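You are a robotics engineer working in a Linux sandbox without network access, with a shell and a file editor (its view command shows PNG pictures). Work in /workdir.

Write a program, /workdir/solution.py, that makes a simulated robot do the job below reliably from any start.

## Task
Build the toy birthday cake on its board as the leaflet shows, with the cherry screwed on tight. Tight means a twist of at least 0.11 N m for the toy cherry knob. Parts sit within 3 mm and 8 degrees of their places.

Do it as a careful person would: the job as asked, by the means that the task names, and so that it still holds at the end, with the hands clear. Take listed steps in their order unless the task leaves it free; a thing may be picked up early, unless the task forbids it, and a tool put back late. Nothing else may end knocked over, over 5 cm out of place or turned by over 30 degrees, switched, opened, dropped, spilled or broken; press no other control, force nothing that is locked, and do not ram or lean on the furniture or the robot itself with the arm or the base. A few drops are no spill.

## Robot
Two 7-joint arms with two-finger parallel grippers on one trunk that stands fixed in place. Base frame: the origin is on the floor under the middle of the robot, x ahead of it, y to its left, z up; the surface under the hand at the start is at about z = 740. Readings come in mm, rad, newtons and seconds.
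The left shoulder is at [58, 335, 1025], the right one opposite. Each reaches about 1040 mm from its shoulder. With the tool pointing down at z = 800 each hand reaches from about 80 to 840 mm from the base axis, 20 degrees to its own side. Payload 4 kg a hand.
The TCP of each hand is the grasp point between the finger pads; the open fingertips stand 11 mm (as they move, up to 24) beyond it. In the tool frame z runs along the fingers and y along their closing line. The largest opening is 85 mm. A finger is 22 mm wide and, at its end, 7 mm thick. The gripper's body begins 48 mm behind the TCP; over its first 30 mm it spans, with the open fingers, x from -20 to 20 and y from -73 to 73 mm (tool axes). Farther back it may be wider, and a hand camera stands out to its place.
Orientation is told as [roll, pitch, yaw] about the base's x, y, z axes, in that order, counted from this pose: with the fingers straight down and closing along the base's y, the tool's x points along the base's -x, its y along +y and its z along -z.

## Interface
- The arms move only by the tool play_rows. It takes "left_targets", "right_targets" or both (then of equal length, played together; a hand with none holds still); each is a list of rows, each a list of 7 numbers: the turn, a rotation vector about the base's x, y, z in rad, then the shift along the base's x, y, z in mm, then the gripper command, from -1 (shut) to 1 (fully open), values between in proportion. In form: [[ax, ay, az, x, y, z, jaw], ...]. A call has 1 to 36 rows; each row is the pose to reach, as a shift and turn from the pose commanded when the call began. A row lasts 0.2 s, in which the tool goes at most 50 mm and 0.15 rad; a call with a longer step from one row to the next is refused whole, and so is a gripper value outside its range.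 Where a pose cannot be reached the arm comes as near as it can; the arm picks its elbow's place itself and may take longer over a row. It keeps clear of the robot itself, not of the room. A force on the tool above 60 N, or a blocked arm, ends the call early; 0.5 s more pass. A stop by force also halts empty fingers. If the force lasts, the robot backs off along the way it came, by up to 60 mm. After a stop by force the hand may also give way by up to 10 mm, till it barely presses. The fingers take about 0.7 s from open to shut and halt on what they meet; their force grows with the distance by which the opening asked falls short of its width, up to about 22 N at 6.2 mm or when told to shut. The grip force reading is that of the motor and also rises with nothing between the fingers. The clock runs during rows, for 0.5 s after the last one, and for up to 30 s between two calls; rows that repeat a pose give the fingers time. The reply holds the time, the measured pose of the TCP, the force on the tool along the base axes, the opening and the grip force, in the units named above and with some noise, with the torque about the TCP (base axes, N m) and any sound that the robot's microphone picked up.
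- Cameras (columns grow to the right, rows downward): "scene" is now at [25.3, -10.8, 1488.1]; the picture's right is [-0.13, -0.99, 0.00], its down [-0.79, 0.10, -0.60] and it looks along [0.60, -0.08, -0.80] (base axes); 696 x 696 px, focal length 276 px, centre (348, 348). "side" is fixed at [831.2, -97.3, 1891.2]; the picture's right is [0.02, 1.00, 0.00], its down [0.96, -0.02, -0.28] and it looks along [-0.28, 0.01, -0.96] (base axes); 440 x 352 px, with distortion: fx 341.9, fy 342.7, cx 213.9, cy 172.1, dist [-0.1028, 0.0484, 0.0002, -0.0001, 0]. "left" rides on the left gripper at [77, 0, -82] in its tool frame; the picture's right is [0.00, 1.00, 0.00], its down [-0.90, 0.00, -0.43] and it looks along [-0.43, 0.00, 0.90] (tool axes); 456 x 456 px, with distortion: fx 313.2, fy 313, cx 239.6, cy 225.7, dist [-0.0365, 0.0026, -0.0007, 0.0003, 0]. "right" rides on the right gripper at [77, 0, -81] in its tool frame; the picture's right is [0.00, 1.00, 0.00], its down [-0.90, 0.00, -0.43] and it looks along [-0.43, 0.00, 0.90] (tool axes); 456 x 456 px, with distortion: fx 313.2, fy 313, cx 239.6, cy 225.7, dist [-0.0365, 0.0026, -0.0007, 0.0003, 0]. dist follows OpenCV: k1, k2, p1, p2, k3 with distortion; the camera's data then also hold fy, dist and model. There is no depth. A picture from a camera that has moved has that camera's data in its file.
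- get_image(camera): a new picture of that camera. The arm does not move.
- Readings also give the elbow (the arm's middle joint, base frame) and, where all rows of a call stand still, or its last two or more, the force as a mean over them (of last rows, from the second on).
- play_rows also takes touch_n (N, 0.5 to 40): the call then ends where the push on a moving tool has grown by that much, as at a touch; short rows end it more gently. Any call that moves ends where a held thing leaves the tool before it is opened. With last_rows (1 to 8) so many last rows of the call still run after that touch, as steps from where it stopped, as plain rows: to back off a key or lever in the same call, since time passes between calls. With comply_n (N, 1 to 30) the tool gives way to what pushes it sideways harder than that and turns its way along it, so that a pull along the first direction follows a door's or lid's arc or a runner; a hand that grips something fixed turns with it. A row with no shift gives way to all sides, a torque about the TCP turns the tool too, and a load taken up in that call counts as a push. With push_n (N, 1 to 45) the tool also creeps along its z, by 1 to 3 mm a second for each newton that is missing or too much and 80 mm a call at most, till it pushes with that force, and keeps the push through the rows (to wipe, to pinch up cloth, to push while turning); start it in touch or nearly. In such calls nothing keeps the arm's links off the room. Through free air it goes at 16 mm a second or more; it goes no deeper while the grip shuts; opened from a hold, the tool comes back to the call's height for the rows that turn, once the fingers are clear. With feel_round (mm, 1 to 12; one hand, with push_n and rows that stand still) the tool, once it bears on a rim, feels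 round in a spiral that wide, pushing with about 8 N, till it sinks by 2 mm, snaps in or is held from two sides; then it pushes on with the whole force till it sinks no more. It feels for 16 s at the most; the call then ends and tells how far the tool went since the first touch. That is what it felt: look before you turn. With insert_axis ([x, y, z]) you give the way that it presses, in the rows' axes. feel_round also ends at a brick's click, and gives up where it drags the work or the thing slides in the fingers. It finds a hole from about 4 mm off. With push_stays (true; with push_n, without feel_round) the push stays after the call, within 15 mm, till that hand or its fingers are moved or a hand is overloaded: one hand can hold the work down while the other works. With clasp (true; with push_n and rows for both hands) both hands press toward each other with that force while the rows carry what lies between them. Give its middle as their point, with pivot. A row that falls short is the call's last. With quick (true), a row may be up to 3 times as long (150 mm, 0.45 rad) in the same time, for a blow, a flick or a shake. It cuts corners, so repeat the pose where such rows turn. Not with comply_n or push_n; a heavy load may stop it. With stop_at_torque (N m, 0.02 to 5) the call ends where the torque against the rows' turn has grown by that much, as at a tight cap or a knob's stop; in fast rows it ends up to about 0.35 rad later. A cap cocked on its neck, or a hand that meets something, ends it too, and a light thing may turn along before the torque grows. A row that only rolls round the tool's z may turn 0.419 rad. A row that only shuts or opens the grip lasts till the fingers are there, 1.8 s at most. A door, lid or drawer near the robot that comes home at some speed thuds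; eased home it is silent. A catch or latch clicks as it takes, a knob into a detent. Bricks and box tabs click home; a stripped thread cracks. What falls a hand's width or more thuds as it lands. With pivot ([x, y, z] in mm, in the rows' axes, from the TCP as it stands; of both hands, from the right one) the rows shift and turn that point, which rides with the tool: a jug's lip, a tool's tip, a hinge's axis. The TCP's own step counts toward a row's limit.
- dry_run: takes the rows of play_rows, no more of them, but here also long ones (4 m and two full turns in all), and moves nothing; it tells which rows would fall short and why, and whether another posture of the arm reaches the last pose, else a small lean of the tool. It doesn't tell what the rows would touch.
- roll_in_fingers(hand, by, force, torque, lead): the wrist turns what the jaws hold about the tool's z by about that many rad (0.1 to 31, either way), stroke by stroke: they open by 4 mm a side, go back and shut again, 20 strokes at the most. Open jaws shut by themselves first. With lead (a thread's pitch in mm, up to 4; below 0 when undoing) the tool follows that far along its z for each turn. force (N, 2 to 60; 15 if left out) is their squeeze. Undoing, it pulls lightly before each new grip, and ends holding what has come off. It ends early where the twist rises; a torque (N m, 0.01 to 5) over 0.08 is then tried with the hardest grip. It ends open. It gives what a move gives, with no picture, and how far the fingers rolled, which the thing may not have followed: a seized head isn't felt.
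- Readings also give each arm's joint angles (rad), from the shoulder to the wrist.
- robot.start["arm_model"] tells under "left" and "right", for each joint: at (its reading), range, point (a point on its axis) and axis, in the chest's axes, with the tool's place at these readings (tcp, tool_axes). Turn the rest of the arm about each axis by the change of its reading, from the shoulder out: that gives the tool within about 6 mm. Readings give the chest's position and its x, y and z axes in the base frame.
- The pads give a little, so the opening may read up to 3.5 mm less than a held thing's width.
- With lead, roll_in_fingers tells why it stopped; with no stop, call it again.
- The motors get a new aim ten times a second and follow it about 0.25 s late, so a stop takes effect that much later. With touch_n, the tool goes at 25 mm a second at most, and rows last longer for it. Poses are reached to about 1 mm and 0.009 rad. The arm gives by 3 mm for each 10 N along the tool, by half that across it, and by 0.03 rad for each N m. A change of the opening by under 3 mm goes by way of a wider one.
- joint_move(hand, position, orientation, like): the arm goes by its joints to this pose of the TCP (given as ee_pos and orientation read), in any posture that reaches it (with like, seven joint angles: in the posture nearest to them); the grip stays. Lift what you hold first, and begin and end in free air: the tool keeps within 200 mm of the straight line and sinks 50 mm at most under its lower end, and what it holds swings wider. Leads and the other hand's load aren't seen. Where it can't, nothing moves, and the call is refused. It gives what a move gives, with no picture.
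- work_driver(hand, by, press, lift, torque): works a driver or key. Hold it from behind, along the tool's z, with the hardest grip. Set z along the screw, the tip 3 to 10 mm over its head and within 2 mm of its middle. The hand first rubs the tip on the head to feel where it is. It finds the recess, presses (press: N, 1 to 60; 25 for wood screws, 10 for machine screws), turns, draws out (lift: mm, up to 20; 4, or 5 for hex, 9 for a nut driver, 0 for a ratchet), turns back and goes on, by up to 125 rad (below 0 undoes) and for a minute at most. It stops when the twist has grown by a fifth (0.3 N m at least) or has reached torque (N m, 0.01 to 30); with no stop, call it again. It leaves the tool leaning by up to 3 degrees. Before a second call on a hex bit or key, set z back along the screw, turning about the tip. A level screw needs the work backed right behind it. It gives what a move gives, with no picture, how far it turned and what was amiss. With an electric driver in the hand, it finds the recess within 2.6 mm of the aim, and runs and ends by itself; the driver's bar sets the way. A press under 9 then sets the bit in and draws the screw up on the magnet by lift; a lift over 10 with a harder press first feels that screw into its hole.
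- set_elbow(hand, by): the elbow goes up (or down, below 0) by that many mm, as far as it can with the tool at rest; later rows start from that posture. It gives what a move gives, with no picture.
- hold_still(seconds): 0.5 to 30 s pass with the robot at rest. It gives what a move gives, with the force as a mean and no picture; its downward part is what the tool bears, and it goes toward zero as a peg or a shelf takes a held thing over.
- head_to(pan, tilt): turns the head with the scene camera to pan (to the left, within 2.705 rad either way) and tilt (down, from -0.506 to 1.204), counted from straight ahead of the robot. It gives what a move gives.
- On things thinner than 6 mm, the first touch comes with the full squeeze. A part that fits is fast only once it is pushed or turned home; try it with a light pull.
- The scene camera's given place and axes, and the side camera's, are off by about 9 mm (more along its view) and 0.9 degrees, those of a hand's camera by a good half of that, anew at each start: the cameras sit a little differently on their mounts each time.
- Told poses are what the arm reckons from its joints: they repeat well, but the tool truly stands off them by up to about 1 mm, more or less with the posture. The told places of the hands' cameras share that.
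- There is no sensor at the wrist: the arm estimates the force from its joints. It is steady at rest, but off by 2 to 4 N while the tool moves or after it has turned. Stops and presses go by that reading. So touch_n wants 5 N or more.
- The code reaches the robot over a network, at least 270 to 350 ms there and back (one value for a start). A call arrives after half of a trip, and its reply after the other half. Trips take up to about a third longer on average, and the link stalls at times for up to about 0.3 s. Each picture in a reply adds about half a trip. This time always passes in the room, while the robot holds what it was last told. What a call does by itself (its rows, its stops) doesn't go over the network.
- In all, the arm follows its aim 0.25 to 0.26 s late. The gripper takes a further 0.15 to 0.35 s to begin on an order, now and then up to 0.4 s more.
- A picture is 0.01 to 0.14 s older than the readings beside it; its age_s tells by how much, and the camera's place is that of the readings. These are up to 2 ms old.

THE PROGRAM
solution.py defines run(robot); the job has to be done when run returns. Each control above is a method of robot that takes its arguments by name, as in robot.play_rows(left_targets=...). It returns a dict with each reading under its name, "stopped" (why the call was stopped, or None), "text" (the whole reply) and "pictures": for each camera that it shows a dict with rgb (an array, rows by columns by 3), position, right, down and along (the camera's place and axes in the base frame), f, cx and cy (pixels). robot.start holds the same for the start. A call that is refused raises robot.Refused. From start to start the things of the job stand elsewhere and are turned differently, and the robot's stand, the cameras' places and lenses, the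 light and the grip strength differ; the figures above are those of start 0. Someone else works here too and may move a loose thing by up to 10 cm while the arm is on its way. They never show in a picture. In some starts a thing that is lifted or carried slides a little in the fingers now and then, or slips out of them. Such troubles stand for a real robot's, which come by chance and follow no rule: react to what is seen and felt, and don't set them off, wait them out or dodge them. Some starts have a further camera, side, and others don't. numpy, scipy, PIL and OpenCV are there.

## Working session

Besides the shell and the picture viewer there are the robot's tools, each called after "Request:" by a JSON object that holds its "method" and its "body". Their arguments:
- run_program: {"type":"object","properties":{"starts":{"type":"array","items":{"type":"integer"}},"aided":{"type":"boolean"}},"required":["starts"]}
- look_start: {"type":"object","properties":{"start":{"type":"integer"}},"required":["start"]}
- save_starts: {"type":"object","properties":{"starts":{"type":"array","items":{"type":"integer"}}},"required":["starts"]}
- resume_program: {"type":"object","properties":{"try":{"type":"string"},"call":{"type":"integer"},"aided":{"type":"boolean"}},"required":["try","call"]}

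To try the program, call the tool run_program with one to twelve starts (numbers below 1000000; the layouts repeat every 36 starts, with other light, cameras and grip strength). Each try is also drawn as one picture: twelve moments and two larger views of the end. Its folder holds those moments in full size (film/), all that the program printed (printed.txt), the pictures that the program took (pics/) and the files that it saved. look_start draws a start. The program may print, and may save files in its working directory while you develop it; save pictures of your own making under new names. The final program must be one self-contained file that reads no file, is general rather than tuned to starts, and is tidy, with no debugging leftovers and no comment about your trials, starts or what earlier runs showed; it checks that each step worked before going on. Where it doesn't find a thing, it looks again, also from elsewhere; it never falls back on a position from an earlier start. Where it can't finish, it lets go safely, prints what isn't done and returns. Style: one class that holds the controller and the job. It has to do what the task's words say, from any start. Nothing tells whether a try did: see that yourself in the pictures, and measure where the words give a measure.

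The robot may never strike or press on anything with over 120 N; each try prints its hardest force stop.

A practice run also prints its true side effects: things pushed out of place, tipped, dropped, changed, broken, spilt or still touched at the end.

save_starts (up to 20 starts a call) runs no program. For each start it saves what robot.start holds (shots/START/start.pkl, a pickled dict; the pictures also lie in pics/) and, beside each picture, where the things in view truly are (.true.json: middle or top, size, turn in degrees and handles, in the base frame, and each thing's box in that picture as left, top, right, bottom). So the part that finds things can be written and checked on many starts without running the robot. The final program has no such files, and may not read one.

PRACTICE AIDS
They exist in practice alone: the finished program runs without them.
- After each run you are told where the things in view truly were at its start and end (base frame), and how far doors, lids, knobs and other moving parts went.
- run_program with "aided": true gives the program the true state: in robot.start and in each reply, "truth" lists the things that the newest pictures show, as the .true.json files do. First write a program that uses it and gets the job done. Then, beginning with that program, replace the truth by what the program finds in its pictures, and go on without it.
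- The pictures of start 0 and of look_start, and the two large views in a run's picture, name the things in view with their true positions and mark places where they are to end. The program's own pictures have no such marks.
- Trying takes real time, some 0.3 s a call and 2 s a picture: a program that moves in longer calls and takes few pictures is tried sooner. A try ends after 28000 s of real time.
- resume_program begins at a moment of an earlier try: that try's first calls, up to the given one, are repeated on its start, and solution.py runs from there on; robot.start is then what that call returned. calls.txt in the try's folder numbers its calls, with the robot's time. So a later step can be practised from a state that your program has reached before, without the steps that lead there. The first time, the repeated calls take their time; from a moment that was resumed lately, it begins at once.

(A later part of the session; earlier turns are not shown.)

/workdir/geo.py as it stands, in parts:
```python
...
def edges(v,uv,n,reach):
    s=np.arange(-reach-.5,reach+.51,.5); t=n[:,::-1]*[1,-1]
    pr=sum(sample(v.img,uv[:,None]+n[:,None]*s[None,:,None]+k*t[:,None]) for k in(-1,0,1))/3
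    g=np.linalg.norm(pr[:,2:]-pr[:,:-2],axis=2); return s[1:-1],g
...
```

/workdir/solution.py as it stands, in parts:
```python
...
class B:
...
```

View /workdir/v/a.png

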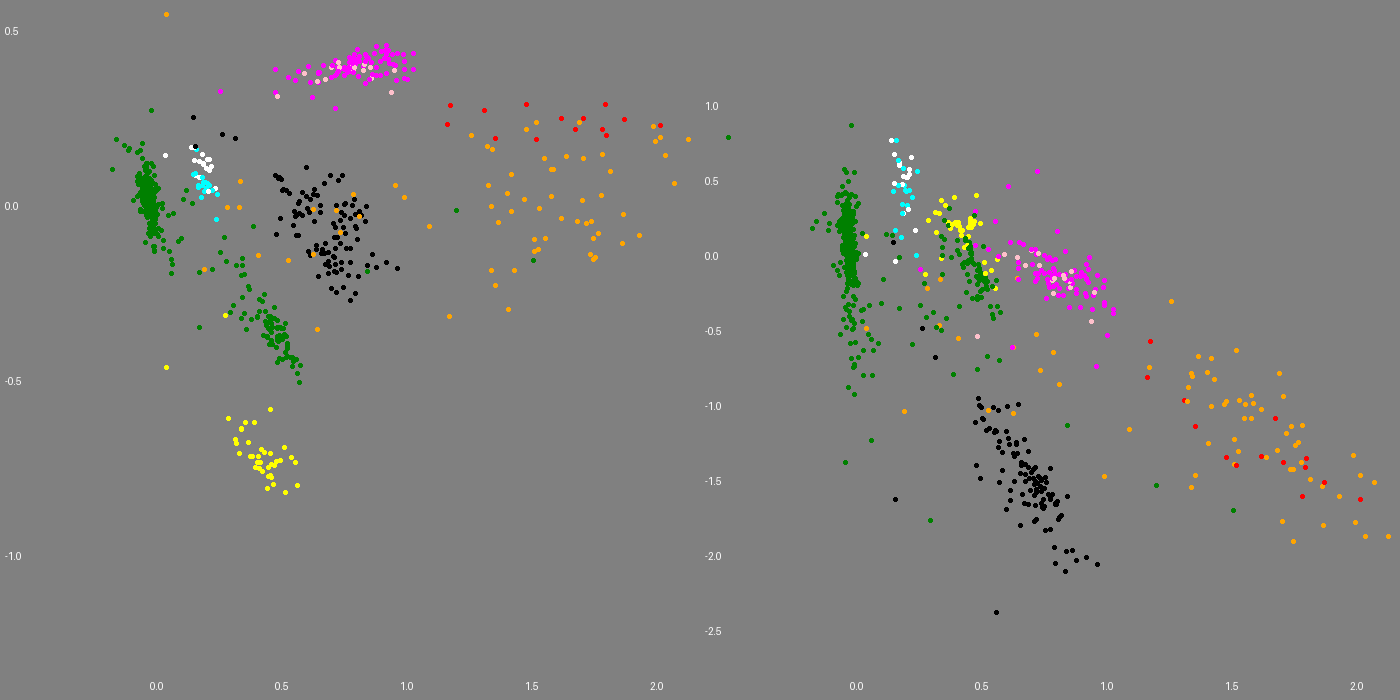

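```bash
cd /workdir; mkdir -p src; cat > src/a_geo.py <<'E'
"""Builds the toy birthday cake on its board, in the leaflet's order.

Lengths are in mm and angles in rad. A pose is a 4 x 4 matrix in the base frame. A part's own
frame has its origin at the foot of its axis (of its hole, for a slice) and its z upward.
"""
from itertools import product
from types import SimpleNamespace as Record

import cv2
import numpy as np
from numpy.linalg import inv, norm
from scipy import ndimage
from scipy.spatial.transform import Rotation

DEG = np.pi / 180
UP = np.array([0.0, 0.0, 1.0])


# ---------------------------------------------------------------- poses

def unit(v):
    return v / np.maximum(norm(v, axis=-1, keepdims=True), 1e-12)


def wrap(angle, period=2 * np.pi):
    return (angle + period / 2) % period - period / 2


def pose(shift=(0, 0, 0), turn=(0, 0, 0)):
    T = np.eye(4)
    T[:3, :3] = cv2.Rodrigues(np.array(turn, float))[0]
    T[:3, 3] = shift
    return T


def spin(yaw, shift=(0, 0, 0)):
    return pose(shift, (0, 0, yaw))


def nudged(T, shift=(0, 0, 0), turn=(0, 0, 0), about=None):
    """T turned about a point (its origin if none is given) and shifted, in base axes."""
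    about = T[:3, 3] if about is None else about
    return pose(about + shift, turn) @ pose(-about) @ T


def raised(T, height):
    return nudged(T, height * UP)


def apply(T, points):
    return np.asarray(points) @ T[:3, :3].T + T[:3, 3]


def turn_between(A, B):
    return Rotation.from_matrix(B[:3, :3] @ A[:3, :3].T).as_rotvec()


def yaw_of(T):
    return np.arctan2(T[1, 0] - T[0, 1], T[0, 0] + T[1, 1])


def lean_of(T):
    return np.arccos(np.clip(T[2, 2], -1, 1))


def apart(A, B):
    """The level distance between two poses."""
    return norm(A[:2, 3] - B[:2, 3])


# ---------------------------------------------------------------- shapes

def circle(radius, z, count=32, at=(0, 0)):
    a = np.arange(count) * 2 * np.pi / count
    return np.c_[at[0] + radius * np.cos(a), at[1] + radius * np.sin(a), np.full(count, z)]


def solid(rings, creases=()):
    """A convex body through a stack of rings, with points along its edges.

    The rings named in creases show as edges even inside the silhouette.
    """
    def flat(*arrays):
        return np.concatenate([a.reshape(-1, 3) for a in arrays])

    corners = np.array(rings, float)
    following = np.roll(corners, -1, 1)
    sides = unit(np.cross(following[1:] - corners[:-1], corners[1:] - following[:-1]))
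    lid = np.broadcast_to(UP, corners[:1].shape)
    faces = np.concatenate([-lid if len(sides) else lid, sides, lid])
    crease = np.zeros(corners.shape[:2], bool)
    crease[list(creases)] = True
    first = flat(corners, corners[:-1])
    along = flat(following, corners[1:]) - first
    counts = np.maximum(1, np.round(norm(along, axis=1) / 2)).astype(int)
    edge = np.repeat(np.arange(len(first)), counts)
    share = (np.arange(len(edge)) - (np.cumsum(counts) - counts)[edge] + 0.5) / counts[edge]
    normals = flat(sides, -UP, UP)
    return Record(
        corners=flat(corners), points=first[edge] + share[:, None] * along[edge],
        steps=(along / counts[:, None])[edge], normals=normals, opaque=len(sides) > 0,
        offsets=(normals * flat(corners[:-1], corners[0, 0], corners[-1, 0])).sum(1),
        faces=np.stack([flat(faces[:-1], sides), flat(faces[1:], np.roll(sides, 1, 1))])[:, edge],
        crease=np.r_[crease.ravel(), np.zeros(sides.size // 3, bool)][edge])


def lathe(profile, creases=(), count=32, at=(0, 0)):
    return solid([circle(radius, z, count, at) for radius, z in profile], creases)


def rim(radius, z, count=24):
    """A circle on an upper face, such as the mouth of a hole."""
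    return lathe([(radius, z)], [0], count)


PEG_CIRCLE = 53.0
BOARD_TOP = 30.0
BOARD_RADIUS = 115.0
TIER = 36.0
PIN = 14.0
STUD_TOP = 106.0
SLOTS = [spin(k * 60 * DEG) @ pose((PEG_CIRCLE, 0, BOARD_TOP)) for k in range(6)]


def slice_shape():
    arc = np.linspace(-29.4, 29.4, 13) * DEG
    plan = np.r_[[[26.6, 14.4], [26.6, -14.4]], 76.3 * np.c_[np.cos(arc), np.sin(arc)]]
    rings = [np.c_[plan - [PEG_CIRCLE, 0], np.full(len(plan), z)] for z in (0, TIER)]
    return [solid(rings, [1]), rim(5, TIER)]


def disc_shape(height):
    return [lathe([(27, 0), (28, 1), (28, height - 1.5), (26.5, height)], count=60), rim(8, height)]


def pad_shape(inner, outer, tip):
    return solid([[[-w, inner, z], [w, inner, z], [w, outer, z], [-w, outer, z]]
                  for w, z in ((11, tip - 34), (11, tip - 4.6), (9.65, tip - 1.35), (6.4, tip))])


CORE = [solid([apply(spin(30 * DEG), circle(28.9, z, 6)) for z in (0, TIER)], [1]),
        lathe([(7, TIER), (7, 92), (5, 94)], count=24),
        lathe([(4, 94), (4, 104.7), (2.7, STUD_TOP)], count=20)]
CHERRY = [lathe([(10, 0), (13.1, 5), (14.9, 12), (13.6, 19), (9.9, 24), (6, 25)], count=40),
          lathe([(1.3, 25), (1.3, 32)], count=8)]
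BERRY = [lathe([(10, PIN), (11, 15.7), (11.3, 21), (10.1, 29), (7.3, 36), (4.7, 40), (1.5, 42.2)]),
         lathe([(3, 0), (3.9, 1), (3.9, PIN)], count=16)]
CANDLE = [lathe([(6.5, PIN), (6.5, 56)], count=24),
          lathe([(3, 0), (3.9, 1), (3.9, PIN)], count=16),
          lathe([(2, 56), (4.5, 61.6), (0.5, 74.5)], count=16)]
PLATE = [lathe([(BOARD_RADIUS, 0), (BOARD_RADIUS, 26.2), (111, BOARD_TOP)], [2], 120),
         rim(77.55, 32.7, 120), rim(87.25, 33, 120)]
PEGS = [lathe([(3.9, BOARD_TOP), (3.9, 40.3), (2.4, 41.8)], count=16, at=slot[:2, 3])
        for slot in SLOTS]


def kind(shape, colour, width, grips, step, entry):
    """What is known of a sort of part.

    width: between the pads; grips: heights on it for the fingertips, the best first;
    step: the turn after which it is alike again (0 if round); entry: how far it slides home.
    """
    corners = np.concatenate([s.corners for s in shape])
    return Record(shape=shape, colour=colour, width=width, grips=grips, step=step * DEG,
                  entry=entry, height=corners[:, 2].max(), cloud=cloud_of(shape),
                  radius=norm(corners[:, :2], axis=1).max(),
                  middle=np.array([0, 0, np.mean(shape[0].corners[[0, -1], 2])]))


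def cloud_of(shape, spacing=5.0):
    """Points spread over a shape, for telling how near the hand comes to it."""
    points = np.concatenate([s.corners for s in shape] + [s.points for s in shape])
    return points[np.unique(np.round(points / spacing), axis=0, return_index=True)[1]]


KINDS = {
    "chocolate slice": kind(slice_shape(), "brown", 49.7, (14, 20), 360, 12),
    "pink slice": kind(slice_shape(), "pink", 49.7, (14, 20), 360, TIER),
    "core": kind(CORE, "white", 14, (62,), 60, TIER),
    "sponge disc": kind(disc_shape(14), "yellow", 56, (2,), 0, None),
    "jam disc": kind(disc_shape(9), "red", 56, (1.5,), 0, None),
    "cream disc": kind(disc_shape(9), "white", 56, (1.5,), 0, None),
    "icing disc": kind(disc_shape(12), "pink", 56, (2,), 0, None),
    "cherry": kind(CHERRY, "red", 30, (3,), 0, 12),
    "berry": kind(BERRY, "red", 22, (16,), 0, PIN),
    "candle": kind(CANDLE, "blue", 13, (32, 42), 0, PIN),
}


# ---------------------------------------------------------------- the arms and hands

SIDE = {"left": 1, "right": -1}
DOWNWARD = np.diag([-1.0, 1.0, -1.0, 1.0])
UPPER_ARM, FOREARM, WRIST_TO_TCP = 420.8, 314.3, 309.5
REACH = 724.0
FULL_GAP = 85.2
MOUNT = pose((77, 0, -81.8), (0, -0.4447, 0)) @ spin(90 * DEG)


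def tool_pose(position, yaw, tilt=0.0):
    """The tool pointing down, then leant about its closing line (above 0: the camera sinks)."""
    return spin(yaw, position) @ pose(turn=(0, -tilt, 0)) @ DOWNWARD


def viewpoint(target, distance, yaw, tilt):
    """The tool pose at which its camera looks at the target from that far."""
    T = tool_pose((0, 0, 0), yaw, tilt)
    return nudged(T, target - apply(T @ MOUNT, (0, 0, distance)))


def wrist_of(hand, T):
    """From the shoulder to the wrist."""
    return T[:3, 3] - WRIST_TO_TCP * T[:3, 2] - (60, 330 * SIDE[hand], 1025)


def bearing(hand, point):
    return np.arctan2(point[1] - 330 * SIDE[hand], point[0] - 60)


def posture(hand, T):
    """The joint angles, nearly, that give this tool pose with the elbow straight up."""
    wrist = wrist_of(hand, T)
    length, swing = norm(wrist), np.arctan2(wrist[1], wrist[0])
    bend = (length ** 2 - UPPER_ARM ** 2 - FOREARM ** 2) / (2 * UPPER_ARM * FOREARM)
    elbow = np.arccos(np.clip(bend, -1, 1))
    lift = np.arccos(wrist[2] / length) - np.arctan2(FOREARM * np.sin(elbow),
                                                     UPPER_ARM + FOREARM * np.cos(elbow))
    M = pose(turn=(0, -lift - elbow, 0)) @ spin(-swing) @ T
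    side = SIDE[hand]
    return np.array([-side * swing, lift, 0, elbow, side * np.arctan2(M[1, 2], M[0, 2]),
                     lean_of(M), side * np.arctan2(-M[2, 1], M[2, 0])])


def strain(hand, T):
    """0 for an easy pose, rising toward the arm's limits, and infinite beyond them."""
    q = posture(hand, T)
    used = np.array([(norm(wrist_of(hand, T)) - REACH) / 40, (q[3] - 2.4) / 0.2,
                     (abs(q[4]) - 1.5) / 0.5, (0.25 - q[5]) / 0.25, (q[5] - 1.95) / 0.2,
                     (abs(q[6]) - 2.9) / 0.3]) + 1
    return np.inf if used.max() > 1 else float((np.maximum(used, 0) ** 2).sum())


def within_reach(hand, T):
    """T, drawn level toward the shoulder as far as the arm's length asks."""
    wrist = wrist_of(hand, T)
    excess = norm(wrist[:2]) - np.sqrt(max(REACH ** 2 - wrist[2] ** 2, 0)) + 0.01
    return nudged(T, -max(excess, 0) * unit(wrist * (1, 1, 0)))


def fingertip(gap):
    """How far the fingertips stand beyond the TCP at this opening."""
    return np.interp(gap, (0, 21, 42, 53, 64, 75, FULL_GAP), (24.4, 24.4, 22.5, 20.7, 18.3, 15.1, 11.35))


def pads(gap):
    half, tip = gap / 2 + 0.2, fingertip(gap)
    return [pad_shape(half, half + 6.65, tip), pad_shape(-half - 6.65, -half, tip)]


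def hand_boxes(gap):
    """Boxes round the hand's y > 0 half, from the pad back to the wrist and the cameras."""
    y, tip = gap / 2, fingertip(gap)
    return np.array([
        [(-11, y, tip - 38), (11, y + 7, tip)],
        [(-8, y + 6, tip - 32), (8, y + 16, tip - 5)],
        [(-20, y + 1, tip - 42), (20, y + 24, tip - 29)],
        [(-20, min(y, 25), tip - 62), (20, min(y + 45, 75), tip - 40)],
        [(-20, 0, -100), (20, 75, -48)],
        [(-45, 0, -330), (45, 45, -78)],
        [(20, 0, -125), (100, 24, -66)],
        [(20, 0, -210), (85, 50, -135)]], float)


def hand_clearance(T, gap, points):
    """The least distance from the hand to the points; below 0 where one is inside it."""
    local = apply(inv(T), points)
    local[:, 1] = abs(local[:, 1])
    local = local[(local[:, 0] > -70) & (local[:, 0] < 125) & (local[:, 1] < 100) & (local[:, 2] < 50)]
    if not len(local):
        return 25.0
    boxes = hand_boxes(gap)
    beyond = np.maximum(boxes[:, None, 0] - local, local - boxes[:, None, 1])
    return min(25.0, (norm(np.maximum(beyond, 0), axis=2) + np.minimum(beyond.max(2), 0)).min())


def hand_bottom(T, gap):
    """The height of the hand's lowest point behind the fingers."""
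    corners = [c for low, high in hand_boxes(gap)[2:] for c in product(*zip(low, high))]
    return apply(T, np.r_[corners, np.multiply(corners, (1, -1, 1))])[:, 2].min()


E
cat src/a_geo.py > solution.py; cat >> solution.py <<'E'
import time
def run(robot):
    def jm(h,T):
        q=posture(h,T); t=time.time()
        try: r=robot.joint_move(hand=h,position=T[:3,3].tolist(),orientation=Rotation.from_matrix((T@DOWNWARD)[:3,:3]).as_euler('xyz').tolist(),like=q.tolist())
        except robot.Refused as e: print('refused',e); return
        print(h,r['clock'],round(time.time()-t,1),T[:3,3].round(),(r[h+'_ee_pos']-T[:3,3]).round(1),q.round(2),(r[h+'_joint angles']-q).round(2),round(strain(h,T),1),r['stopped'])
        return r
    park=lambda h:tool_pose((330,SIDE[h]*450,1050),np.pi)
    for h in SIDE: r=jm(h,park(h))
    print(r['text'])
    r=robot.head_to(pan=0,tilt=0.9)
    r=robot.get_image(camera='scene'); print(list(r))
    p=r['pictures']['scene']
    xs,ys=np.arange(250,1000,4.),np.arange(-500,500,4.)
    X,Y=np.meshgrid(xs,ys,indexing='ij'); P=np.stack([X,Y,X*0+770],-1)-p['position']
    d=P@p['along']; im=cv2.remap(p['rgb'],(P@p['right']/d*p['f']+p['cx']).astype('f4'),(P@p['down']/d*p['f']+p['cy']).astype('f4'),1).astype('f4')
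    m=(np.log((im[...,0]+8)/(im[...,2]+8))>.4).astype('f4'); rr=np.hypot(*np.mgrid[-35:36,-35:36])*4
    k=(1.*(rr<74)+((rr>90)&(rr<112))-((rr>120)&(rr<140))).astype('f4'); s=cv2.filter2D(m,-1,k); i,j=np.unravel_index(s.argmax(),s.shape)
    b=np.array([xs[i],ys[j],770]); print('board',b)
    for h in SIDE:
        s=SIDE[h]; az=bearing(h,b)
        Ts=[tool_pose((540,390*s,1060),np.pi),viewpoint(np.array([720,390*s,740]),410,np.pi,-25*DEG),
            tool_pose((540,0,1040),np.pi) if h=='left' else viewpoint(np.array([700,0,740]),410,np.pi,-25*DEG),
            viewpoint(b,330,az+np.pi,-25*DEG),viewpoint(b,235,az+60*DEG,20*DEG),viewpoint(b,235,az-60*DEG,20*DEG)]
        for T in Ts:
            jm(h,within_reach(h,T)); t=time.time(); robot.get_image(camera=h); print('pic',round(time.time()-t,1))
        jm(h,raised(T,100)); jm(h,park(h))
E
```

```text
(no output)
```

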